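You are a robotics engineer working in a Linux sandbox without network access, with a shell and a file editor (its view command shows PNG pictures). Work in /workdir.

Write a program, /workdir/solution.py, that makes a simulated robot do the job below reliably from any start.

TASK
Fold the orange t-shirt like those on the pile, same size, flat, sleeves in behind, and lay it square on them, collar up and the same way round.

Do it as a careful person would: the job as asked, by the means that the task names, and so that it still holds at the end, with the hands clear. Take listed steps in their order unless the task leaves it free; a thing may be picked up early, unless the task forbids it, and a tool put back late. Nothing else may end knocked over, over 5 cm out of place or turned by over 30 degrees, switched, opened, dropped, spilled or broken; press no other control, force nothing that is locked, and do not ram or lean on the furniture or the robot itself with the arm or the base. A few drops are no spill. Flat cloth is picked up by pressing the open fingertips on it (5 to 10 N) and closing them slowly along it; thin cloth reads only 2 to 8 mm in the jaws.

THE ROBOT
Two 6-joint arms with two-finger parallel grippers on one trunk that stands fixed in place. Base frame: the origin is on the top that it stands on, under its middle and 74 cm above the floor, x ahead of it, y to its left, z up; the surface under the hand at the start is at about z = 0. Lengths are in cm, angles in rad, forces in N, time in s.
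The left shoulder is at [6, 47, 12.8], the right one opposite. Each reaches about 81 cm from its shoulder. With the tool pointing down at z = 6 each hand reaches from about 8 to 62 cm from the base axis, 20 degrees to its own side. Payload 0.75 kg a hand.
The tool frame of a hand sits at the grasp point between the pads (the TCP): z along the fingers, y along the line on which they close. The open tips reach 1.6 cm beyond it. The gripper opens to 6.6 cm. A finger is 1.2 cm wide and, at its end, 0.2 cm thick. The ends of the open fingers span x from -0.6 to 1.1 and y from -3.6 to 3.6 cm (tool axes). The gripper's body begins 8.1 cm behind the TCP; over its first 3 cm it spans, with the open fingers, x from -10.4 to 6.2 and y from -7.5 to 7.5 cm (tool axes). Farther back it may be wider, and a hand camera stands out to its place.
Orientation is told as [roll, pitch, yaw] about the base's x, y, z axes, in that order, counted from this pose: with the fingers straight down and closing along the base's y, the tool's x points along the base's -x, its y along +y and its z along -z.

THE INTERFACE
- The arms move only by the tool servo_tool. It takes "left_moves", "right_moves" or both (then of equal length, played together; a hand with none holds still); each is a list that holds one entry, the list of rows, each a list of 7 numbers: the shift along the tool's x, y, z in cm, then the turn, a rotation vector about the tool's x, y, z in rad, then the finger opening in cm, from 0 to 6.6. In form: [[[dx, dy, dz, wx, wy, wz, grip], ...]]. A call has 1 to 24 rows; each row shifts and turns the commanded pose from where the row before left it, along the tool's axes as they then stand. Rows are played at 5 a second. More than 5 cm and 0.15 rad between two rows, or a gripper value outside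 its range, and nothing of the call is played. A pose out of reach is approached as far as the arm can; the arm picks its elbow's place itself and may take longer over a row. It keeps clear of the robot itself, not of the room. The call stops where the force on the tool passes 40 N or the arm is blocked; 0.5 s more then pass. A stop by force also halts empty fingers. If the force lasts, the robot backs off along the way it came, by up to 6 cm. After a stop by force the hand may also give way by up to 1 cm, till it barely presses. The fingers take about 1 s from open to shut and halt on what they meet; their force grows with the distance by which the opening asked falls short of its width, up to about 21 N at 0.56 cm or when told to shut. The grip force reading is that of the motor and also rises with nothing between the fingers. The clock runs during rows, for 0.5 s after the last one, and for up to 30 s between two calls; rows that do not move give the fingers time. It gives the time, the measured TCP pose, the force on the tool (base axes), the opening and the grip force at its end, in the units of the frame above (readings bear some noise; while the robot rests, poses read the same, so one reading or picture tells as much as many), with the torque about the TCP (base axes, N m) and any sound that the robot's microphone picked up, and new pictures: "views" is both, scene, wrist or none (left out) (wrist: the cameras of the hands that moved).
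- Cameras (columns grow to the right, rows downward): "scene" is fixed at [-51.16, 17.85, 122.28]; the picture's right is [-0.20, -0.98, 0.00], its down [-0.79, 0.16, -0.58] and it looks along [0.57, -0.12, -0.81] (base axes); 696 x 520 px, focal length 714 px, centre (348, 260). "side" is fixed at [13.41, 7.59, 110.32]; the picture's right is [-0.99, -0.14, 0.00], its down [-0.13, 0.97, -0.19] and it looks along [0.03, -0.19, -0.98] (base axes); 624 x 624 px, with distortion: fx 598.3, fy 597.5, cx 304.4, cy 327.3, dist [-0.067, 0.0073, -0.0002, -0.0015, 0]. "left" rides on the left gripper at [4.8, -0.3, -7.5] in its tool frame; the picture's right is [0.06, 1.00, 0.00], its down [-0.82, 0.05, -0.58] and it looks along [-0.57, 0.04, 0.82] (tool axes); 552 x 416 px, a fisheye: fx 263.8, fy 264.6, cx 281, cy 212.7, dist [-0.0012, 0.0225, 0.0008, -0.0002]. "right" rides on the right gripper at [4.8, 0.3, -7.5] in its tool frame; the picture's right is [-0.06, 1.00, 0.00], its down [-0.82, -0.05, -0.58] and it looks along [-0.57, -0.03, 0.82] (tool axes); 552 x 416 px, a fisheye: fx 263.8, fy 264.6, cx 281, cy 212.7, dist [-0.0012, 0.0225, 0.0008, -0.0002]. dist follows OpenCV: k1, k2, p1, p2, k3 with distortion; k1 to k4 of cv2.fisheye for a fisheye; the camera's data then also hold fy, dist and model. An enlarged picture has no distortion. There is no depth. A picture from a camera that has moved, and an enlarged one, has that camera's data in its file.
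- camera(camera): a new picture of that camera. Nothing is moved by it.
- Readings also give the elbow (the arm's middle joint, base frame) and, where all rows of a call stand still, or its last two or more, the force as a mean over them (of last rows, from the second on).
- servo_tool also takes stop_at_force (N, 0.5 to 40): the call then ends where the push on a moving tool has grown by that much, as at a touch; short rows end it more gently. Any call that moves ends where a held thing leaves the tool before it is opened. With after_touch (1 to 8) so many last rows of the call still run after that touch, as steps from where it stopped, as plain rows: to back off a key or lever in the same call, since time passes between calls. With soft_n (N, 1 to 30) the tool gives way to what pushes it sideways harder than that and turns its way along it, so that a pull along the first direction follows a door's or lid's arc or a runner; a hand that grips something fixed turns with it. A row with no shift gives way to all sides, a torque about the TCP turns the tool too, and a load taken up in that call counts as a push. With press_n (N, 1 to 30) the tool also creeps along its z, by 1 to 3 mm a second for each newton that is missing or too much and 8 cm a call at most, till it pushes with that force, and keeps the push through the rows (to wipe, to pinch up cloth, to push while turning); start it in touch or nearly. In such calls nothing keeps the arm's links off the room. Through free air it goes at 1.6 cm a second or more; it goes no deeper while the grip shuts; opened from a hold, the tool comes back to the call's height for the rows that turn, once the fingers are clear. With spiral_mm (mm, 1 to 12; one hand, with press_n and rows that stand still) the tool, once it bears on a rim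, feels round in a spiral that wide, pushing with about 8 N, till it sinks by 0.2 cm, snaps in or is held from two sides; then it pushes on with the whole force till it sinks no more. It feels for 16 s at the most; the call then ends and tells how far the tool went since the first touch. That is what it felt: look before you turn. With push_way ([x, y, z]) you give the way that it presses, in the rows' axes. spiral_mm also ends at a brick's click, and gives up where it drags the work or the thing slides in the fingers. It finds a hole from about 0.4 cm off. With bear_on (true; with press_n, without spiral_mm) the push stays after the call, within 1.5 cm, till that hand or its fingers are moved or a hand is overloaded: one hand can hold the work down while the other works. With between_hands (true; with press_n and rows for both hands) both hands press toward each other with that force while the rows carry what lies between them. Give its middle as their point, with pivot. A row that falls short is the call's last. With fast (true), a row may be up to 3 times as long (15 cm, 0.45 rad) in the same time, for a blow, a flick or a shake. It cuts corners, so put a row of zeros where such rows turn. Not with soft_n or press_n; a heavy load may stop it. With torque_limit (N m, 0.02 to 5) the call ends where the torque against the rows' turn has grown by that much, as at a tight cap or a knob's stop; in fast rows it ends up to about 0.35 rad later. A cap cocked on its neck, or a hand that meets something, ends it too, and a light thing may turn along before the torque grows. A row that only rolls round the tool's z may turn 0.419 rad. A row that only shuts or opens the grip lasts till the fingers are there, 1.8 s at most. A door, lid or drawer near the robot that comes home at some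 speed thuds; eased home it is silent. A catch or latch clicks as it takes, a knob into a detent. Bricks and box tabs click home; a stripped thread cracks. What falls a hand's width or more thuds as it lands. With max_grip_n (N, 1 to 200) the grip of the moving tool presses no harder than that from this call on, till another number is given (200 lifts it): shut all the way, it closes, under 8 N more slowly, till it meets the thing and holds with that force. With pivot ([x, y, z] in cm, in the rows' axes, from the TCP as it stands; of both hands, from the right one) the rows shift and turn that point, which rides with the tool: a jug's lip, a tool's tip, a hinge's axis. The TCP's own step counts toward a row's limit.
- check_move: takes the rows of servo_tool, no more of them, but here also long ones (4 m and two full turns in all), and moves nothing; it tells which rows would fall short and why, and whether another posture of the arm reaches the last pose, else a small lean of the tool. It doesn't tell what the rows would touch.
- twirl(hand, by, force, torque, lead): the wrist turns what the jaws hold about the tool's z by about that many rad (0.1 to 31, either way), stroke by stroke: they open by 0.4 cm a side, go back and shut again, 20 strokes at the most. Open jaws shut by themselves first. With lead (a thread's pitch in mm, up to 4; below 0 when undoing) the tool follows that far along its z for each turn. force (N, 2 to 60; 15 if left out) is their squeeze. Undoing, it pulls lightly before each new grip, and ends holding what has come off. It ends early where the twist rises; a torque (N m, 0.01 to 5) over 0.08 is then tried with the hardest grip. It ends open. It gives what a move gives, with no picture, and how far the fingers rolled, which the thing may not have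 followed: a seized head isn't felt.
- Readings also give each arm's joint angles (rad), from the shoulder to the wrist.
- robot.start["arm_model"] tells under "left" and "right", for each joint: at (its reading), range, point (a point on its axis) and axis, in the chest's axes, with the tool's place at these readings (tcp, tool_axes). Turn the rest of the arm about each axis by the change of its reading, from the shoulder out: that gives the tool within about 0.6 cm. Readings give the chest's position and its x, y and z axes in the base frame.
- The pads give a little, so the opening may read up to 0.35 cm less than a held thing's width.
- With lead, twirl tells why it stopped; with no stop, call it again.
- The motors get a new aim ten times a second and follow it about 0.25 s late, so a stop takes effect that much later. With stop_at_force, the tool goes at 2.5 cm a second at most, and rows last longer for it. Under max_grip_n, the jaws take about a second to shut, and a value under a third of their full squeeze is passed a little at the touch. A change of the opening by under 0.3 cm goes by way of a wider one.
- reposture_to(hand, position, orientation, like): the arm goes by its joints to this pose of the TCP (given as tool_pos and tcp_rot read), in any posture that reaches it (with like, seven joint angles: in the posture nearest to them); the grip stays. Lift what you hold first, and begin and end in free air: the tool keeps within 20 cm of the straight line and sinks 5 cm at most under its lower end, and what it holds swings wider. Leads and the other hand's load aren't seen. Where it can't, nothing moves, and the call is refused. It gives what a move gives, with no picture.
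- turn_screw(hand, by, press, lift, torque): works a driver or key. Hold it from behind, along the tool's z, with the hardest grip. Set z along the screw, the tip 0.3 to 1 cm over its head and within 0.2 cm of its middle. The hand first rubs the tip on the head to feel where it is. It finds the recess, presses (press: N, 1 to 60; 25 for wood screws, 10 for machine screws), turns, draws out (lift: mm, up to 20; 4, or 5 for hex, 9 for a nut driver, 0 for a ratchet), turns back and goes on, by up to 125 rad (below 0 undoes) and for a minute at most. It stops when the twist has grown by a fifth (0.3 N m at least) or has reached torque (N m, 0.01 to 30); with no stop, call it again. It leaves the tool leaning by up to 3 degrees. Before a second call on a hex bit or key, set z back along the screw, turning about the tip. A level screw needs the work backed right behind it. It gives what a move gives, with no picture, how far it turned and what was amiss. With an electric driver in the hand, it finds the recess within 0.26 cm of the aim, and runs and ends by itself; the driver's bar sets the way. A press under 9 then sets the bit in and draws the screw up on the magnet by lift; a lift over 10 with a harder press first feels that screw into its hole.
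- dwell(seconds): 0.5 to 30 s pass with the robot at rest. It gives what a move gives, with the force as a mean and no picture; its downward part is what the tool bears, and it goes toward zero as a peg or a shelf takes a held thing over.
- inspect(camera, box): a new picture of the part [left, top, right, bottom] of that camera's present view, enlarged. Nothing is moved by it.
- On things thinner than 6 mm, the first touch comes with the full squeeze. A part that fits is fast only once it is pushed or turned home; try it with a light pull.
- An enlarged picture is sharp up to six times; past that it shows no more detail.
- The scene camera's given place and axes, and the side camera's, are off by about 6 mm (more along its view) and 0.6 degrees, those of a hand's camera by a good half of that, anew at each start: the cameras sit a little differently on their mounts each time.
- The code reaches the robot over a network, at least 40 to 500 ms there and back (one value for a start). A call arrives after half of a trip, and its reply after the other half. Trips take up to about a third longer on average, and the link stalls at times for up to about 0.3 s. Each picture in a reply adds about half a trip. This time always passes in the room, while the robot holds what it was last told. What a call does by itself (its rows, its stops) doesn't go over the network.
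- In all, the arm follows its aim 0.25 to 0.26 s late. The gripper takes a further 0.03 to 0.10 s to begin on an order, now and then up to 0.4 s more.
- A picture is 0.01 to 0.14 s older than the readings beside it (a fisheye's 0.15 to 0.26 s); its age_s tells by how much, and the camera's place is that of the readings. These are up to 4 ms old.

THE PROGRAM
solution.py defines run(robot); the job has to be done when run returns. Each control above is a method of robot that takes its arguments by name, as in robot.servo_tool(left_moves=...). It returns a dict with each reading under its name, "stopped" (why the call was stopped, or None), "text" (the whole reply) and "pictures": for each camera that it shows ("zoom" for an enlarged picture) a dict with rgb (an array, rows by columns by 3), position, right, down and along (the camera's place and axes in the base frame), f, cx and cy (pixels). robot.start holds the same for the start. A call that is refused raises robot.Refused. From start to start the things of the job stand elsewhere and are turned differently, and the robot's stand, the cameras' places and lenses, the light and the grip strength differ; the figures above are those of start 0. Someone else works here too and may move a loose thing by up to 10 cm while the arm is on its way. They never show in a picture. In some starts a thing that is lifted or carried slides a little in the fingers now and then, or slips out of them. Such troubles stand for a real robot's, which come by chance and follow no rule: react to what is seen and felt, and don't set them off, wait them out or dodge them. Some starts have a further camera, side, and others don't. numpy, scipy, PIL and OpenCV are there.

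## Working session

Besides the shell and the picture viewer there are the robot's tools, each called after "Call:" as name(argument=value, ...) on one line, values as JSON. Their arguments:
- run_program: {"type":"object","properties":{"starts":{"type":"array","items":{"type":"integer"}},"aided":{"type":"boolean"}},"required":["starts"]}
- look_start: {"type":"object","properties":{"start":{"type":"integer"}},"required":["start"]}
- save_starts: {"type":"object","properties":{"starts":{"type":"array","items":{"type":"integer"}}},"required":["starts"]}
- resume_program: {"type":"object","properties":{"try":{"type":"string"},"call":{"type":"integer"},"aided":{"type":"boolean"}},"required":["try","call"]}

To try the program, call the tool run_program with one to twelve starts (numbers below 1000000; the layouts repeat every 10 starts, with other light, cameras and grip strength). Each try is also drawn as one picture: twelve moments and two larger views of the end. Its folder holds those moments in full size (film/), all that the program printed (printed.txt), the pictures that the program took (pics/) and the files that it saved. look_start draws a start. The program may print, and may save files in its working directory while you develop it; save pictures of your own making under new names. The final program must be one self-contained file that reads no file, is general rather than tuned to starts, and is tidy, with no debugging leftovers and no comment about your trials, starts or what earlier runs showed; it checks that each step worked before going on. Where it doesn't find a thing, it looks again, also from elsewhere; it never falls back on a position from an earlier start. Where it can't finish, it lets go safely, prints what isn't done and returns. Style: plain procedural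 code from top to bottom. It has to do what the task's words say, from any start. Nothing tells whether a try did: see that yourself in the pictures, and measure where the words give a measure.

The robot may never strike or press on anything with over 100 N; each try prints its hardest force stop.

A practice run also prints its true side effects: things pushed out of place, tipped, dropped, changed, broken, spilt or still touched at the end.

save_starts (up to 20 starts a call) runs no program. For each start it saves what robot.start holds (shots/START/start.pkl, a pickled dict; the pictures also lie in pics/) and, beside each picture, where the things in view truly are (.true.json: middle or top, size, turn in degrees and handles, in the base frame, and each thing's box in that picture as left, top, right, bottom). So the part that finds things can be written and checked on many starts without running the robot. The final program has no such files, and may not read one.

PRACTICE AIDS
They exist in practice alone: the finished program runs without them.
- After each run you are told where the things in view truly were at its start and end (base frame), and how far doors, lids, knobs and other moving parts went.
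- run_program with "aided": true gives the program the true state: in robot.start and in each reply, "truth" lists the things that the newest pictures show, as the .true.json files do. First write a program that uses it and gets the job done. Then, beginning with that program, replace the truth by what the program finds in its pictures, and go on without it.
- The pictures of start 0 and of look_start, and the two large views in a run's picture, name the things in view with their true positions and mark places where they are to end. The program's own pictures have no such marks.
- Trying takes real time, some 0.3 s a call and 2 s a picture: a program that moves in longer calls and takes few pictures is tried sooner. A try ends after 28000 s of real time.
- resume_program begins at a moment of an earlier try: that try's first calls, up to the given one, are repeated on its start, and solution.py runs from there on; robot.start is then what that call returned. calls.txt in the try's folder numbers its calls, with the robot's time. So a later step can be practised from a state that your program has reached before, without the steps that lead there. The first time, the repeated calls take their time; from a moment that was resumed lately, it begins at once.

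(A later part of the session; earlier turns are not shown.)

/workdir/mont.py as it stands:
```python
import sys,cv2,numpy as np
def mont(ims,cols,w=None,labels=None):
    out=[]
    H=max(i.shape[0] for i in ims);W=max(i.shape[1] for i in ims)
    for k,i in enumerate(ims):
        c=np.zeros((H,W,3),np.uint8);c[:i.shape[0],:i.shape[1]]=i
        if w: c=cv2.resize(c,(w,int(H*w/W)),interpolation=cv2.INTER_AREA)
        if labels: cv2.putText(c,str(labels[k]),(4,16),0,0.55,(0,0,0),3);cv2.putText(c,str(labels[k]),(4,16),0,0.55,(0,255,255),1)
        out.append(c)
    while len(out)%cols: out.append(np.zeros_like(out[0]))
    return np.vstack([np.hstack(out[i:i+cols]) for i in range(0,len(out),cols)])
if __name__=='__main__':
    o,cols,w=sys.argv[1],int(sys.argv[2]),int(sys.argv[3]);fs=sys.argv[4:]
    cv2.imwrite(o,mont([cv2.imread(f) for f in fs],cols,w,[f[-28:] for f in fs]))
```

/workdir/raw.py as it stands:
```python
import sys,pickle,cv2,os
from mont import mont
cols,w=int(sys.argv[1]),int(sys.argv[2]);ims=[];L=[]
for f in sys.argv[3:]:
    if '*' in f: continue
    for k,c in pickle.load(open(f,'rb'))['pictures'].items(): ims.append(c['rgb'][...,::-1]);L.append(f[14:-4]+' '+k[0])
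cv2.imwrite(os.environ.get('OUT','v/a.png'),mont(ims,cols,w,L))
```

View /workdir/v/a.png

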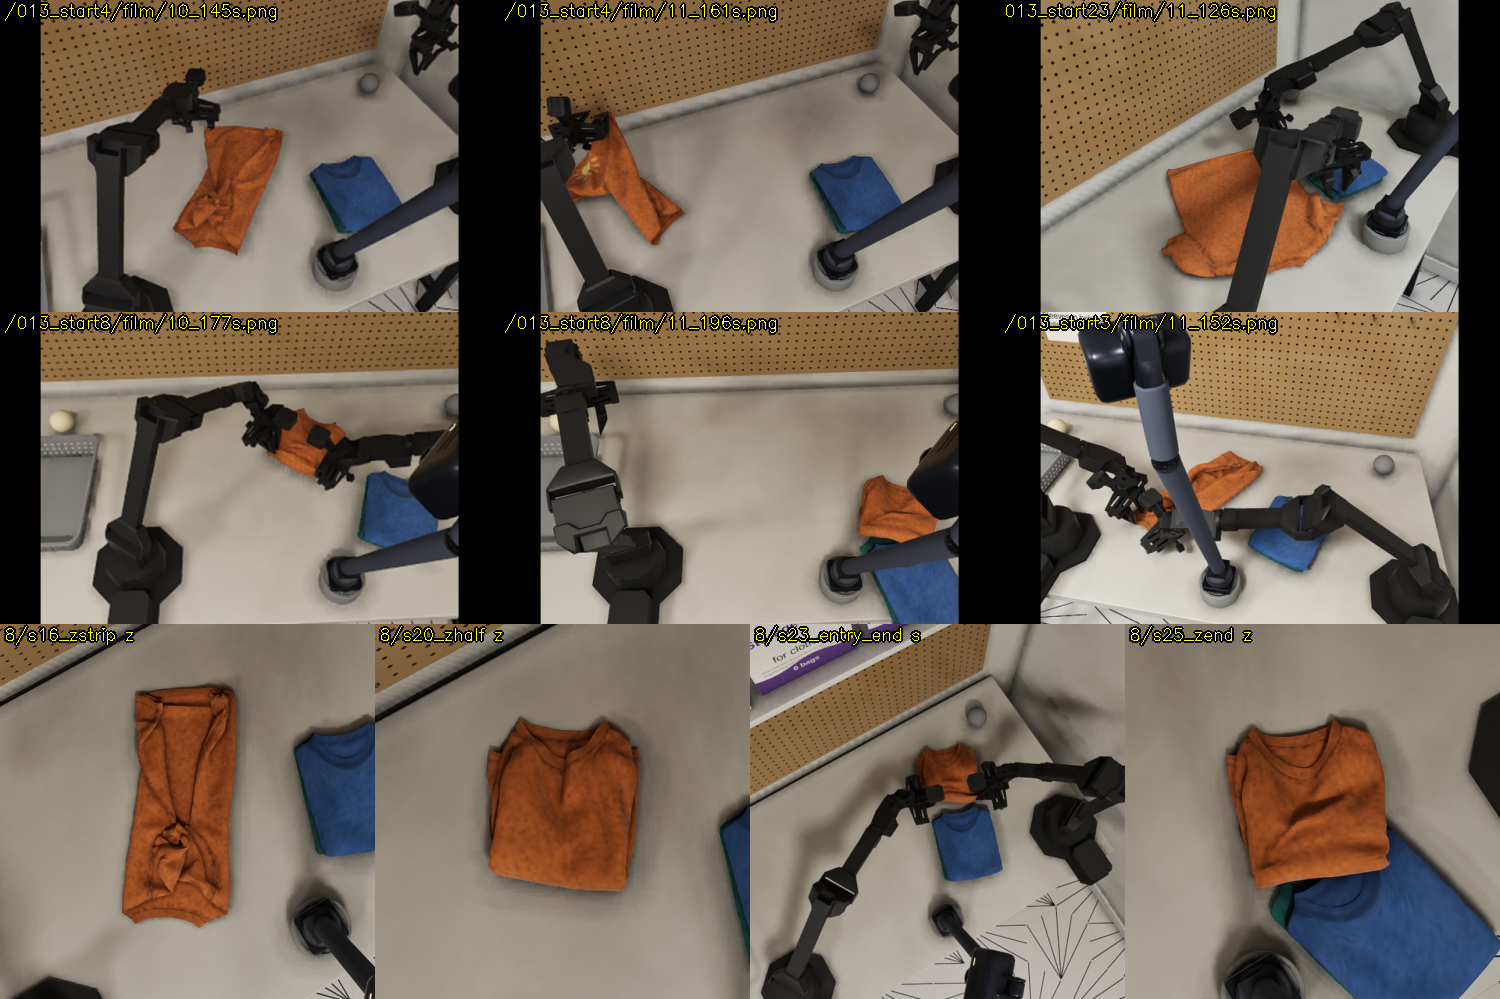

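```bash
cd /workdir && for n in 2 6 7 9; do echo == $n; grep -A200 zstrip runs/013_start$n/log.txt | grep -E 'TEXT|\] r |shift right' | grep -v -E '26.0, 20.6|, 12.0, ' | cut -c1-130 | head -16; done; echo; for d in runs/011_start*; do grep -B2 crease $d/log.txt | grep '\] r' | head -1 | cut -c17-130; done; OUT=v/a.png python raw.py 4 375 $(for n in 2 7 9 3; do ls runs/013_start$n/*_hover.pkl | tail -1; done)
```

```text
== 2
  [1443s 150.0] r [11.3, 18.1, 4.9, 59.5, 16.8, 28.4, 6.6] err [0.7, -0.4, -1.3] F [0.7, 1.5, 3.4] gap 6.6
shift right [0.0, 0.6] mismatch 1.7 of 117.6
  [1450s 151.4] r [10.5, 17.1, -0.3, 59.5, 16.8, 28.4, 4.0] err [0.8, -0.3, 0.5] F [-0.8, -11.1, 16.0] gap 3.8
  [1461s 152.6] r [9.7, 17.8, -0.3, 59.5, 16.8, 28.4, 4.0] err [0.7, -0.5, 0.5] F [-0.7, -22.4, 18.5] gap 3.8
  [1481s 154.9] r [9.7, 17.8, -0.8, 59.5, 16.8, 28.4, 0.0] err [-0.8, 0.4, 0.8] F [-2.1, -6.5, 13.8] gap 0.0
  [1512s 164.2] r [11.2, 16.9, 4.9, 59.5, 16.8, 28.4, 6.6] err [0.4, -0.1, -1.2] F [-0.2, -0.8, 3.1] gap 6.6
shift right [-0.2, 0.6] mismatch 1.6 of 118.2
  [1518s 165.7] r [10.9, 16.5, -0.3, 59.5, 16.8, 28.4, 4.7] err [0.7, -0.1, 0.5] F [-0.1, -8.2, 15.5] gap 4.6
  [1574s 172.0] r [10.9, 16.5, -0.9, 59.5, 16.8, 28.4, 0.0] err [-0.7, 0.6, 0.9] F [-1.6, -3.5, 12.2] gap 0.0
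  [1600s 181.1] r [10.4, 17.6, 4.9, 59.5, 16.8, 28.4, 6.6] err [0.5, -0.3, -1.7] F [0.8, -1.5, 3.0] gap 6.4
shift right [-0.2, 0.6] mismatch 1.8 of 114.5
  [1604s 182.4] r [10.4, 17.2, -0.3, 59.5, 16.8, 28.4, 5.4] err [0.5, -0.2, 0.5] F [-1.0, -9.6, 19.6] gap 5.3
  [1626s 185.2] r [10.4, 17.2, -1.1, 59.5, 16.8, 28.4, 0.0] err [-1.1, 0.7, 1.2] F [-2.9, -6.7, 15.0] gap 0.0
  [1654s 194.6] r [9.9, 17.9, 4.9, 59.5, 16.8, 28.4, 6.6] err [0.7, -0.7, -1.1] F [0.4, -0.2, 2.9] gap 6.6
shift right [-0.2, 0.6] mismatch 1.6 of 118.9
  [1660s 196.5] r [9.9, 17.5, -0.3, 59.5, 16.8, 28.4, 6.1] err [0.7, -0.2, 0.5] F [-1.5, -7.8, 17.1] gap 5.9
== 6
  [1545s 168.1] r [11.0, 21.4, 4.9, 55.5, 23.8, 34.6, 6.6] err [0.6, -0.4, -1.4] F [-0.1, 2.6, 3.3] gap 6.4
shift right [-0.2, -0.8] mismatch 2.4 of 122.9
  TEXT ["right hand out of reach, approached as far as the arm can: row 1 (row 1: the arm would meet the robot's body; short by 1.
  [1550s 170.3] r [10.3, 20.0, 2.6, 55.5, 23.8, 34.6, 4.0] err [1.2, -0.1, -1.9] F [-0.6, 11.6, -1.4] gap 4.0
  TEXT ["right hand out of reach, approached as far as the arm can: row 1 (row 1: the arm would meet the robot's body; short by 2.
  [1552s 171.4] r [10.3, 20.0, 2.6, 55.5, 23.8, 34.6, 4.0] err [1.2, -0.1, -1.9] F [-0.1, 5.3, -1.7] gap 4.0
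  TEXT ["right hand out of reach, approached as far as the arm can: row 1 (row 1: the arm would meet the robot's body; short by 2.
  [1553s 172.6] r [10.3, 20.0, 2.6, 55.5, 23.8, 34.6, 4.0] err [1.1, -0.1, -1.9] F [-0.3, 5.3, -1.6] gap 4.0
== 7
  [1635s 143.2] r [12.2, 21.8, 4.9, 67.0, 14.5, 34.1, 6.6] err [0.2, -0.6, -1.8] F [-0.4, -9.9, 1.7] gap 6.4
shift right [0.2, 0.2] mismatch 6.1 of 116.8
  [1641s 144.7] r [11.0, 21.0, -0.4, 67.0, 14.5, 34.1, 4.0] err [0.8, 0.1, 1.6] F [-0.4, -11.2, 20.9] gap 3.9
  [1658s 147.3] r [11.0, 21.0, 0.3, 67.0, 14.5, 34.1, 0.0] err [-1.0, 0.6, 0.8] F [-1.0, -1.3, 8.5] gap 0.0
  [1679s 157.0] r [13.4, 20.4, 4.9, 67.0, 13.1, 30.8, 6.6] err [0.2, -0.5, -1.4] F [0.1, -4.8, 2.9] gap 6.6
shift right [-0.0, 0.6] mismatch 4.7 of 117.1
  [1685s 158.5] r [13.2, 20.4, -0.4, 67.0, 13.1, 30.8, 4.7] err [0.3, 0.1, 1.6] F [-2.0, -12.6, 21.8] gap 4.6
  [1733s 165.1] r [13.2, 20.4, 0.1, 67.0, 13.1, 30.8, 0.0] err [-1.8, 0.8, 0.9] F [-3.9, 3.6, 9.2] gap 0.0
  [1756s 174.8] r [12.2, 21.5, 4.9, 67.0, 14.1, 33.1, 6.6] err [0.4, -0.7, -2.0] F [0.5, -15.0, 0.7] gap 6.6
shift right [-0.2, 0.6] mismatch 7.4 of 115.9
  [1760s 176.3] r [12.0, 21.1, -0.4, 67.0, 14.1, 33.1, 5.4] err [0.3, 0.2, 1.6] F [-1.1, -10.5, 22.9] gap 5.3
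  [1797s 182.9] r [12.0, 21.1, -0.0, 67.0, 14.1, 33.1, 0.0] err [-2.0, 0.8, 1.1] F [-3.6, 5.8, 10.8] gap 0.0
  [1823s 192.8] r [10.2, 22.0, 4.9, 67.0, 14.7, 34.5, 6.6] err [0.3, -0.7, -2.0] F [1.0, -14.7, 0.5] gap 6.6
shift right [-0.0, 0.4] mismatch 5.7 of 115.8
  [1827s 194.3] r [10.4, 21.4, -0.4, 67.0, 14.7, 34.5, 6.1] err [-0.1, 0.2, 1.7] F [-2.0, -12.6, 24.1] gap 5.9
  [1849s 197.1] r [10.4, 21.4, -0.2, 67.0, 14.7, 34.5, 0.0] err [-2.5, 0.8, 1.2] F [-4.3, 1.4, 10.7] gap 0.0
== 9
  [1743s 171.1] r [9.8, 18.2, 4.9, 63.8, 14.6, 29.6, 6.6] err [0.5, -0.0, -1.3] F [0.2, 1.8, 2.8] gap 6.6
shift right [-0.4, -0.6] mismatch 1.9 of 118.9
  [1747s 173.1] r [9.6, 17.0, -0.3, 63.8, 14.6, 29.6, 4.0] err [0.7, 0.2, 1.1] F [-0.2, -10.1, 20.5] gap 3.8
  [1792s 180.0] r [9.6, 17.0, -0.1, 63.8, 14.6, 29.6, 0.0] err [-0.9, 0.7, 0.8] F [-2.4, 1.5, 10.1] gap 0.0
  [1816s 191.0] r [9.8, 16.8, 4.9, 63.8, 14.6, 29.6, 6.6] err [0.4, -0.6, -1.3] F [0.5, -4.2, 1.6] gap 6.6
shift right [-0.4, -0.8] mismatch 1.7 of 119.0
  [1820s 193.1] r [9.8, 16.2, -0.3, 63.8, 14.6, 29.6, 4.7] err [0.1, 0.1, 1.1] F [-1.6, -10.6, 20.4] gap 4.6
  TEXT ['the right forearm leant on something, up to 17 N']
  [1840s 196.1] r [9.8, 16.2, -0.3, 63.8, 14.6, 29.6, 0.0] err [-1.2, 0.7, 0.9] F [-4.0, -1.6, 11.2] gap 0.0
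  TEXT ['the right forearm leant on something, up to 7 N']
  [1866s 206.7] r [9.8, 17.2, 4.9, 63.8, 14.6, 29.6, 6.6] err [0.4, -0.3, -1.5] F [1.0, -1.7, 1.7] gap 6.6
shift right [-0.4, -0.8] mismatch 1.9 of 118.1
  [1872s 208.7] r [9.8, 16.8, -0.3, 63.8, 14.6, 29.6, 5.4] err [0.3, 0.2, 1.1] F [-0.8, -12.6, 21.7] gap 5.2
  TEXT ['the right forearm leant on something, up to 17 N']
  [1935s 215.3] r [9.8, 16.8, -0.4, 63.8, 14.6, 29.6, 0.0] err [-1.3, 1.0, 1.1] F [-4.9, 0.8, 12.9] gap 0.0
  TEXT ['the right forearm leant on something, up to 10 N']

r [15.1, 17.6, -0.6, 63.7, 13.3, 26.9, 0.0] err [1.3, 0.5, 0.9] F [1.0, 5.5, 12.6] gap 0.4
r [12.5, 17.0, -0.8, 64.0, 13.2, 27.0, 0.0] err [1.0, -0.1, 0.9] F [-0.4, -9.6, 17.7] gap 0.4
r [13.3, 13.9, -0.5, 61.9, 14.1, 26.5, 0.0] err [1.4, 0.3, 0.9] F [0.9, -4.8, 13.4] gap 0.4
r [10.4, 15.1, 0.5, 58.9, 15.5, 25.7, 0.0] err [0.9, 0.3, 0.9] F [1.7, 5.3, 4.2] gap 0.4
r [13.4, 12.5, -0.2, 57.7, 16.0, 25.4, 0.0] err [0.9, 0.5, 0.7] F [0.9, -4.2, 12.9] gap 0.5
r [12.6, 17.1, -0.2, 72.8, 8.9, 28.7, 0.0] err [1.8, 0.4, 0.9] F [2.0, -6.0, 12.1] gap 0.4
r [12.2, 16.9, 0.2, 71.5, 9.5, 28.4, 0.0] err [0.8, 0.3, 0.9] F [0.6, 1.1, 14.8] gap 0.4
r [10.3, 15.8, -0.2, 60.4, 14.8, 26.1, 0.0] err [0.8, 0.4, 0.8] F [0.9, -8.8, 13.5] gap 0.4
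```

View /workdir/v/a.png

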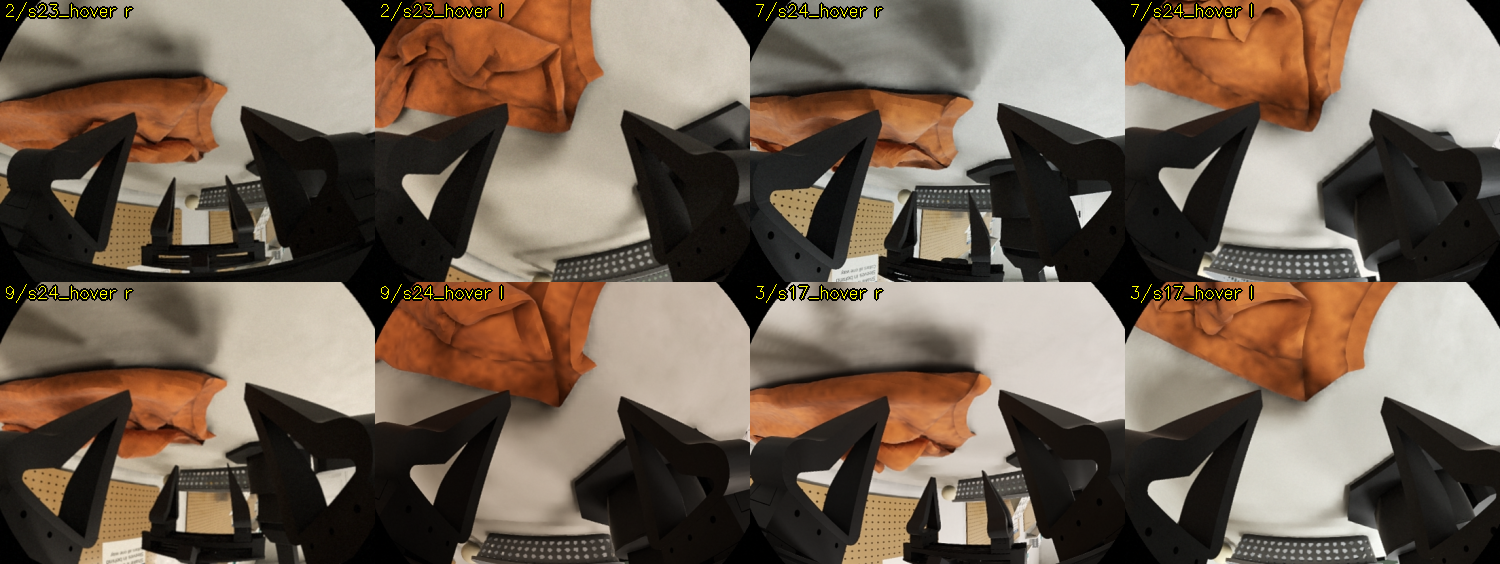

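```bash
cd /workdir && ls && wc -l src/*.py dev/*.py && cat mk.sh && cat src/a_head.py src/b_motion.py
```

```text
dev
fake.py
hv.py
last.sh
lib.py
mk.sh
mont.py
old
pics
pilemove.py
raw.py
runs
shots
solution.py
src
start0
sub.py
sv.py
t.py
tv.py
v
   79 src/a_head.py
  120 src/b_motion.py
  133 src/c_vision.py
   60 src/d_model.py
   76 src/e_pile.py
  147 src/f_hands.py
  240 src/g_steps.py
  191 dev/base.py
   21 dev/dbg.py
   21 dev/e1.py
   11 dev/e2.py
   21 dev/e3.py
   51 dev/e4.py
  181 dev/e5.py
  167 dev/e6.py
   41 dev/e7.py
   32 dev/e8.py
   55 dev/e9.py
   86 dev/old_model.py
   13 dev/p1.py
 1746 total
#!/bin/bash
cat src/a_head.py dev/dbg.py src/b_motion.py src/c_vision.py src/d_model.py src/e_pile.py src/f_hands.py src/g_steps.py $1 > solution.py
"""Spread the orange t-shirt, fold it like those on the pile and lay it on them.

Lengths are in cm and angles in degrees. A hand's aim is the vector
[fingertip x, y, z, yaw, tilt of the fingers toward x, toward y, finger opening].
"""
import re

import cv2
import numpy as np
from scipy import ndimage, optimize
from scipy.spatial.transform import Rotation

HANDS = ("left", "right")
SHOULDER = {"left": np.array([6.0, 47.0, 12.8]), "right": np.array([6.0, -47.0, 12.8])}
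FINGERS_DOWN = np.diag([-1.0, 1.0, -1.0])
TIP, OPEN = 1.6, 6.6
HAND_LENGTH, FOREARM, UPPER_ARM = 21.6, 30.0, 30.6
HAND_HULL = np.array([[x, side * y, -9.7] for x, y in ((-12, 3), (-3, 7.5), (3, 7.5), (6.2, 1)) for side in (1, -1)])
MAX_SPAN, MAX_WRIST_BEND, MAX_TURN = 58.0, 2.1, 0.145
WALL_X, SHELF_X, SHELF_Z = 61.5, 45.5, 65.0
MAST = np.array([[np.clip((7 - z) / 3, -16.5, 0), 0, z] for z in np.arange(2, 72, 0.5)])
PILE_TOP, ROUNDED_EDGES = 4.2, 0.9
FRONT = np.array([47.0, 7.0])

# The table is mapped from above: rows run toward -x, columns toward -y.
MAP_X, MAP_Y, MAP_SHAPE, PX = 62.0, 62.0, (350, 520), 5

state = {}


class Setback(Exception):
    """A step did not work; the shirt has to be looked at again."""


# ---------------------------------------------------------------- geometry

def unit(v):
    return np.asarray(v, float) / (np.linalg.norm(v) + 1e-9)


def way(angle):
    return np.array([np.cos(np.radians(angle)), np.sin(np.radians(angle))])


def angle_of(v):
    return float(np.degrees(np.arctan2(v[1], v[0])))


def wrap(angle, period=360):
    return (angle + period / 2) % period - period / 2


def placed(points, frame):
    """Points of a frame (x, y, angle), in table coordinates."""
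    return np.asarray(points, float) @ np.array([way(frame[2]), way(frame[2] + 90)]) + frame[:2]


def within(points, frame):
    """Table points in the coordinates of a frame (x, y, angle)."""
    return (np.asarray(points, float) - frame[:2]) @ np.array([way(frame[2]), way(frame[2] + 90)]).T


def distance(a, b):
    return np.linalg.norm(np.asarray(a, float)[..., :2] - np.asarray(b, float)[..., :2], axis=-1)


def to_map(points):
    points = np.asarray(points, float)
    return np.stack([MAP_Y - points[..., 1], MAP_X - points[..., 0]], -1) * PX - 0.5


def from_map(pixels):
    pixels = (np.asarray(pixels, float) + 0.5) / PX
    return np.stack([MAP_X - pixels[..., 1], MAP_Y - pixels[..., 0]], -1)


GRID = from_map(np.stack(np.meshgrid(np.arange(MAP_SHAPE[1]), np.arange(MAP_SHAPE[0])), -1))


# ---------------------------------------------------------------- arms

def bearing(hand, point):
    return angle_of(np.asarray(point[:2]) - SHOULDER[hand][:2])


def tool_axes(yaw, tilts):
    tilts = np.radians(np.atleast_2d(tilts))
    tilted = Rotation.from_rotvec(np.c_[tilts[:, 1], -tilts[:, 0], np.zeros(len(tilts))])
    return tilted.as_matrix() @ (Rotation.from_euler("z", yaw, degrees=True).as_matrix() @ FINGERS_DOWN)


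def workable_tilt(hand, aim, direction):
    """An aim's tilt, increased in a direction until the arm reaches it and the hand clears the wall."""
    tilts = aim[4:6] + np.arange(0, 110, 0.5)[:, None] * direction
    axes = tool_axes(aim[3], tilts)
    wrist = aim[:3] - HAND_LENGTH * axes[:, :, 2] - SHOULDER[hand]
    span, out = np.linalg.norm(wrist, axis=1), np.linalg.norm(wrist[:, :2], axis=1)
    slope = np.arctan2(out, wrist[:, 2]) + np.arccos(
        np.clip((span ** 2 + FOREARM ** 2 - UPPER_ARM ** 2) / (2 * FOREARM * span), -1, 1))
    forearm = np.c_[wrist[:, :2] * (np.sin(slope) / out)[:, None], np.cos(slope)]
    bend = np.arccos(np.clip((forearm * axes[:, :, 2]).sum(1), -1, 1))
    excess = np.max([span - MAX_SPAN, 10 * (bend - MAX_WRIST_BEND),
                     aim[0] + (axes[:, 0] @ HAND_HULL.T).max(1) - WALL_X], axis=0)
    return tilts[np.argmin(np.maximum(excess, 0))]


def pose(hand, aim):
    axes = tool_axes(aim[3], workable_tilt(hand, aim, way(bearing(hand, aim))))[0]
    return aim[:3] - TIP * axes[:, 2], axes


def measured_pose(hand):
    reply = state["reply"]
    return np.array(reply[hand + "_tool_pos"]), Rotation.from_euler("xyz", reply[hand + "_tcp_rot"]).as_matrix() @ FINGERS_DOWN


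def fingertip(hand):
    position, axes = measured_pose(hand)
    return position + TIP * axes[:, 2]


def holds(hand):
    return state[hand][6] == 0 and state["reply"][hand + "_finger_gap"] > 0.08


def take_over(robot):
    state.update(robot=robot, reply=robot.start, commanded={}, shift={hand: np.zeros(2) for hand in HANDS})
    for hand in HANDS:
        position, axes = measured_pose(hand)
        state["commanded"][hand] = position + [0, 0, 0.5], axes
        tilt = unit(axes[:2, 2]) * np.degrees(np.arccos(np.clip(-axes[2, 2], -1, 1)))
        turned = FINGERS_DOWN @ tool_axes(0, tilt)[0].T @ axes
        yaw = bearing(hand, position) + wrap(angle_of(turned[:2, 1]) - 90 - bearing(hand, position))
        state[hand] = np.array([*fingertip(hand), yaw, *tilt, min(robot.start[hand + "_finger_gap"], OPEN)])


def at(point=(None, None), z=None, yaw=None, tilt=(None, None), grip=None):
    """An aim; what is left out stays as it is."""
    return np.array([*point[:2], z, yaw, *tilt, grip], float)


def rows_between(poses, aims):
    return np.array([[*(a.T @ (q - p)), *Rotation.from_matrix(a.T @ b).as_rotvec(), np.clip(aim[6], 0, OPEN)]
                     for (p, a), (q, b), aim in zip(poses, poses[1:], aims)])


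def plan(stations, step):
    """Rows that lead the hands through the stations: for each row its station, and each hand's aim, pose and row."""
    here = {hand: (state[hand], state["commanded"][hand]) for hand in stations[0]}
    planned = []
    for station in stations:
        goals = [station]
        while goals:
            ahead = {hand: (aim, pose(hand, aim)) for hand, aim in goals.pop().items()}
            rows = {hand: rows_between([here[hand][1], ahead[hand][1]], [ahead[hand][0]])[0] for hand in here}
            parts = max(max(np.linalg.norm(row[:3]) / step, np.linalg.norm(row[3:6]) / MAX_TURN) for row in rows.values())
            parts = int(np.ceil(parts))
            if parts > 1 and max(np.abs(ahead[hand][0] - here[hand][0]).max() for hand in here) > 0.8:
                goals += [{hand: here[hand][0] + (ahead[hand][0] - here[hand][0]) * k / parts for hand in here}
                          for k in range(parts, 0, -1)]
                continue
            parts = max(parts, 1)
            planned += [(station, ahead, {hand: [*(row[:6] / parts), row[6]] for hand, row in rows.items()})] * parts
            here = ahead
    return planned


def move(paths, step=4.8, views=None):
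    """Lead each hand of paths through its list of aims, both in step."""
    stations, aims = [], {hand: state[hand] for hand in paths}
    for i in range(max(len(path) for path in paths.values())):
        asked = {hand: path[min(i, len(path) - 1)] for hand, path in paths.items()}
        aims = {hand: np.where(np.isnan(asked[hand]), aims[hand], asked[hand]) for hand in paths}
        stations.append(aims)
    planned, stops = plan(stations, step), 0
    while planned:
        call = {hand + "_moves": [[[float(v) for v in rows[hand]] for _, _, rows in planned[:24]]] for hand in paths}
        if views and len(planned) <= 24:
            call["views"] = views
        reply = state["reply"] = state["robot"].servo_tool(**call)
        halted = [hand for hand in paths if reply["stopped"] or re.search(f"(^|{hand} hand )out of reach", reply["text"], re.M)]
        last_row = re.search(r"row (\d+)", reply["stopped"] or reply["text"]) if halted else None
        done = int(np.clip(int(last_row.group(1)) if last_row else 24, 1, len(planned)))
        station, reached, _ = planned[done - 1]
        planned = planned[done:]
        for hand in paths:
            state[hand], state["commanded"][hand] = reached[hand][0].copy(), reached[hand][1]
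        log(reply, paths)  #dbg
        for hand in paths:
            if hand in halted or np.linalg.norm(fingertip(hand) - state[hand][:3]) > 6:
                state[hand][:3], state["commanded"][hand] = fingertip(hand), measured_pose(hand)
        if halted:
            stops += 1
            if stops > 2 or "left the tool" not in (reply["stopped"] or "left the tool"):
                raise Setback(reply["stopped"] or "a hand could not reach its place")
            planned = plan(stations[[s is station for s in stations].index(True):], step)
```

```bash
cd /workdir && cat src/c_vision.py src/d_model.py src/e_pile.py
```

```text
# ---------------------------------------------------------------- pictures

def project(camera, points):
    """Pixels at which a camera shows points of the base frame."""
    rays = np.asarray(points, float) - np.asarray(camera["position"])
    x, y, z = (rays @ np.asarray(camera[axis]) for axis in ("right", "down", "along"))
    k = camera.get("dist")
    if camera.get("model") == "fisheye":
        r = np.hypot(x, y) + 1e-9
        t = np.arctan2(r, z)
        scale = t * np.polyval([k[3], k[2], k[1], k[0], 1], t * t) / r
        u, v = x * scale, y * scale
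    else:
        u, v = x / np.maximum(z, 1e-3), y / np.maximum(z, 1e-3)
        if k is not None:
            r2 = np.minimum(u * u + v * v, 2)
            scale = np.polyval([k[4], k[1], k[0], 1], r2)
            u, v = (u * scale + 2 * k[2] * u * v + k[3] * (r2 + 2 * u * u),
                    v * scale + 2 * k[3] * u * v + k[2] * (r2 + 2 * v * v))
    return np.stack([camera["cx"] + camera["f"] * u, camera["cy"] + camera.get("fy", camera["f"]) * v], -1)


def channels(view):
    return cv2.GaussianBlur(view, (3, 3), 0).astype(np.float32).transpose(2, 0, 1)


def orange(view):
    r, g, b = channels(view)
    return (r > 1.38 * g + 4) & (r > 1.8 * b + 4)


def yellow(view):
    r, g, b = channels(view)
    return (g > 1.45 * b + 4) & (r > g) & ~orange(view)


def shirt_colours(view):
    return orange(view) | yellow(view)


def pile_colour(view):
    """What has the colour of the largest dyed thing that is not orange."""
    colours = channels(view).transpose(1, 2, 0) + 4
    tint = np.log(colours) - np.log(colours).mean(-1, keepdims=True)
    tint -= np.median(tint[colours.min(-1) >= np.quantile(colours.min(-1), 0.8)], axis=0)
    strength = np.linalg.norm(tint, axis=-1)
    dyed = opened((strength > 0.3) & (tint[..., 0] < 0.1) & (colours.max(-1) > 40), 0.6)
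    if not dyed.any():
        return dyed
    own = np.median(tint[largest_blob(dyed)], axis=0)
    return opened(dyed & (tint @ unit(own) > 0.93 * strength) & (strength > 0.55 * np.linalg.norm(own)), 0.6)


def disc(radius):
    size = 2 * int(round(radius * PX)) + 1
    return cv2.getStructuringElement(cv2.MORPH_ELLIPSE, (size, size))


def opened(mask, radius):
    return cv2.morphologyEx(mask.astype(np.uint8), cv2.MORPH_OPEN, disc(radius)) > 0


def widened(mask, radius):
    return cv2.dilate(mask.astype(np.uint8), disc(radius)) > 0


def shifted(mask, shift):
    return ndimage.shift(mask, -np.asarray(shift) * PX, order=0)


def hull(mask):
    filled = np.zeros(mask.shape, np.uint8)
    if mask.any():
        cv2.fillConvexPoly(filled, cv2.convexHull(cv2.findNonZero(mask.astype(np.uint8))), 1)
    return filled > 0


def largest_blob(mask):
    mask = cv2.morphologyEx(mask.astype(np.uint8), cv2.MORPH_CLOSE, disc(0.4))
    contours = cv2.findContours(mask, cv2.RETR_EXTERNAL, cv2.CHAIN_APPROX_NONE)[0]
    blob = np.zeros(mask.shape, np.uint8)
    if contours:
        cv2.drawContours(blob, [max(contours, key=cv2.contourArea)], 0, 1, -1)
    return blob > 0


def outline(mask):
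    contours = cv2.findContours(mask.astype(np.uint8), cv2.RETR_EXTERNAL, cv2.CHAIN_APPROX_NONE)[0]
    return from_map(max(contours, key=cv2.contourArea)[:, 0])


def area(mask):
    return mask.sum() / PX ** 2


def inward(mask, point, radius=4.0):
    """The direction from a point on the outline into the cloth."""
    return unit(GRID[mask & (distance(GRID, point) < radius)].mean(0) - point)


def top_view(name, camera, height):
    """A picture redrawn on the table map, true for things at the given height, and where nothing hides these."""
    eye = np.asarray(camera["position"])
    rays = np.dstack([GRID, np.full(MAP_SHAPE, height)]) - eye
    view = cv2.remap(np.ascontiguousarray(camera["rgb"]), project(camera, eye + rays).astype(np.float32), None, cv2.INTER_LINEAR)
    if name in HANDS:
        position, axes = measured_pose(name)
        eye, rays = (eye - position) @ axes, rays @ axes
        at_tips = eye + rays * ((TIP - eye[2]) / np.maximum(rays[..., 2:], 1e-3))
        hidden = (at_tips[..., 0] < 1.0) & (np.abs(at_tips[..., 1]) > state["reply"][name + "_finger_gap"] / 2 - 0.6)
    else:
        behind = (eye[0] + rays[..., 0] * (1 - SHELF_Z / eye[2]) > SHELF_X).astype(np.uint8)
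        for point in MAST[MAST[:, 2] < 0.8 * eye[2]]:
            scale = (eye[2] - height) / (eye[2] - point[2])
            cv2.circle(behind, to_map(eye + scale * (point - eye)).astype(int).tolist(), int(2.6 * scale * PX), 1, -1)
        hidden = behind > 0
    colours = channels(view)
    light = colours.max(0)
    dark = (light < 0.35 * np.quantile(light, 0.9)) & (np.ptp(colours, axis=0) < 0.35 * light + 6)
    return view, ~hidden & ~widened(opened(dark, 0.8), 0.6)


def offset(mask, known, other, weight, reach=4):
    """How far a second view of a thing lies from the first, and the weighted area on which they still differ."""
    def overlap(first, second):
        return cv2.matchTemplate(np.pad(first, reach * PX).astype(np.float32), (second * weight).astype(np.float32), cv2.TM_CCORR)

    mismatch = (overlap(mask & known, ~other) + overlap(~mask & known, other)) / PX ** 2
    shifts = np.stack(np.indices(mismatch.shape), -1) / PX - reach
    best = np.unravel_index(np.argmin(mismatch + 0.25 * (shifts ** 2).sum(-1)), mismatch.shape)
    return shifts[best], float(mismatch[best])


# ---------------------------------------------------------------- the shirt's shape

# The flat shirt in its own frame: x toward the collar; the other side is the mirror image.
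NECK, SEAM, CUFF, UNDER_CUFF, ARMPIT, HEM = np.array(
    [[21.5, 5.4], [15.7, 15.6], [10.5, 24.7], [3.5, 19.6], [3.8, 15.6], [-21.3, 15.6]])
MIRROR = np.array([1.0, -1.0])
BODY = np.array([NECK, SEAM, HEM, HEM * MIRROR, SEAM * MIRROR, NECK * MIRROR])
SLEEVE = np.array([SEAM, CUFF, UNDER_CUFF, ARMPIT])


def fit_flat(mask, guess, sleeves, counts=True):
    """The frame near a guess in which the flat shirt best explains a mask, and the area left unexplained.

    sleeves tells how surely these lie spread out, counts which part of the map is compared.
    """
    seen, weight = (cv2.resize(np.broadcast_to(m, MAP_SHAPE).astype(np.float32), None, fx=0.5, fy=0.5, interpolation=cv2.INTER_AREA)
                    for m in (mask, counts))

    def misfit(frame):
        expected = np.zeros_like(seen)
        for part, sureness in ((SLEEVE, sleeves), (SLEEVE * MIRROR, sleeves), (BODY, 1.0)):
            cv2.fillConvexPoly(expected, np.round((to_map(placed(part, frame)) - 0.5) * 8).astype(np.int32), sureness, shift=4)
        return float((weight * (expected * (1 - seen) + seen * (expected == 0))).sum()) * 4 / PX ** 2

    for _ in range(2):
        best = optimize.minimize(misfit, guess, method="Nelder-Mead", options={
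            "initial_simplex": np.vstack([guess, guess + np.diag([3, 3, 8])]), "maxfev": 120, "xatol": 0.05, "fatol": 0.1})
        guess = best.x
    return best.x, best.fun


def fit_hem(mask):
    """The frame (x outward) of the edge that looks most like the hem, and the area left unexplained."""
    points = GRID[::2, ::2][mask[::2, ::2]]
    fits = []
    for angle in range(-50, 51, 2):
        x, y = within(points, (0, 0, angle)).T
        edge = np.quantile(x, 0.99) + 0.2
        band = y[x > edge - 8]
        misfit = 16 * HEM[1] + (len(band) - 2 * (np.abs(band - band.mean()) < HEM[1]).sum()) * 4 / PX ** 2
        fits.append((np.array([*placed([edge, band.mean()], np.array([0, 0, angle])), angle]), misfit))
    return min(fits, key=lambda fit: fit[1])


def farthest(mask, frame, direction, among=None):
    """The point of the outline that lies farthest in a direction; all in the coordinates of a frame."""
    points = within(outline(mask), frame)
    if among is not None and among(*points.T).any():
        points = points[among(*points.T)]
    return points[np.argmax(points @ direction)]


def side_edge(mask, frame, along, side):
    return farthest(mask, frame, (0, side), lambda x, y: np.abs(x - along) < 0.7)[1]


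def top_edge(mask, frame, across):
    return farthest(mask, frame, (1, 0), lambda x, y: np.abs(y - across) < 0.4)[0]


def box_around(mask, angle=None):
    """The frame, length and width of the smallest rectangle around a mask; x is near the angle or along the longer side."""
    middle, (length, width), turn = cv2.minAreaRect(outline(mask).astype(np.float32))
    if angle is None:
        angle = turn + 90 * (length < width)
    if abs(wrap(turn - angle, 180)) > 45:
        length, width = width, length
    return np.array([*middle, angle + wrap(turn - angle, 90)]), length, width


# ---------------------------------------------------------------- looking

def fixed_cameras():
    """The fixed cameras, the one that shows the work best coming first."""
    pictures = state["robot"].start["pictures"]
    work = (np.abs(GRID - [34, 6]) < [25, 32]).all(-1)
    return sorted((name for name in ("side", "scene") if name in pictures),
                  key=lambda name: top_view(name, pictures[name], 0)[1][work].mean() + 0.25 * (name == "side"), reverse=True)


def survey(colours, height, what):
    """Map a thing by its colours, from more and more places until all of it has been seen."""
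    found, known = np.zeros(MAP_SHAPE, bool), np.zeros(MAP_SHAPE, bool)
    holding = [fingertip(hand) for hand in HANDS if holds(hand)]
    matters = np.all([distance(GRID, point) > radius for point, radius in
                      [((0, 0), 7), *[(point, 13) for point in SHOULDER.values()], *[(point, 18) for point in holding]]], axis=0)
    missing = found
    for source in state["cameras"] + ([] if holding else [(32, 20), (32, -14)]):
        name = source
        if source not in state["cameras"]:
            spot = GRID[largest_blob(missing)].mean(0) if missing.any() else np.array(source)
            spot = np.clip(spot, (18, -28), (48, 30))
            name = "left" if spot[1] > 0 else "right"
            move({name: [at(z=28, grip=OPEN), at(spot, yaw=bearing(name, spot), tilt=(0, 0)), at()]})
        reply = state["robot"].camera(camera=name)
        keep(state.pop("label", "more"), reply)  #dbg
        view, free = top_view(name, reply["pictures"][name], height)
        if name in HANDS:
            step_aside([name])
        part = opened(colours(view) & free, 0.2)
        if found.any():
            shift, _ = offset(found, known, part, free & widened(missing, 8))
            part, free = shifted(part, -shift), shifted(free, -shift)
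        else:
            state["view"] = view
        found, known = found | part & ~known, known | free
        pieces = ndimage.label(widened(found, 0.4) | ~known)[0]
        thing = found & np.isin(pieces, pieces[largest_blob(found) & found][:1])
        mask = largest_blob(thing | hull(thing) & ~known)
        missing = widened(mask, 1.0) & ~known & matters
        if area(mask) > 120 and area(missing) < 4:
            break
    if area(mask) < 120:
        raise Setback(f"{what} is nowhere to be seen")
    return mask


def find_shirt(height=0.7):
    return survey(shirt_colours, height, "the orange shirt")


def shows_print(shirt):
    """Whether the print on the shirt's front was in the latest view."""
    return area(opened(yellow(state["view"]), 0.6) & shirt) > 6


def find_pile():
    """The top shirt of the pile: its frame (x toward the collar, where it is narrower), size and outline."""
    mask = survey(pile_colour, PILE_TOP - 0.5, "the pile")
    frame, length, width = box_around(mask)
    along = within(GRID[mask], frame)[:, 0]
    frame[2] = wrap(frame[2] + 180 * ((along > length / 2 - 2).sum() > (along < 2 - length / 2).sum()))
    say("pile", frame, length, width)  #dbg
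    return {"frame": frame, "length": length + ROUNDED_EDGES, "width": width + ROUNDED_EDGES, "mask": mask}
```

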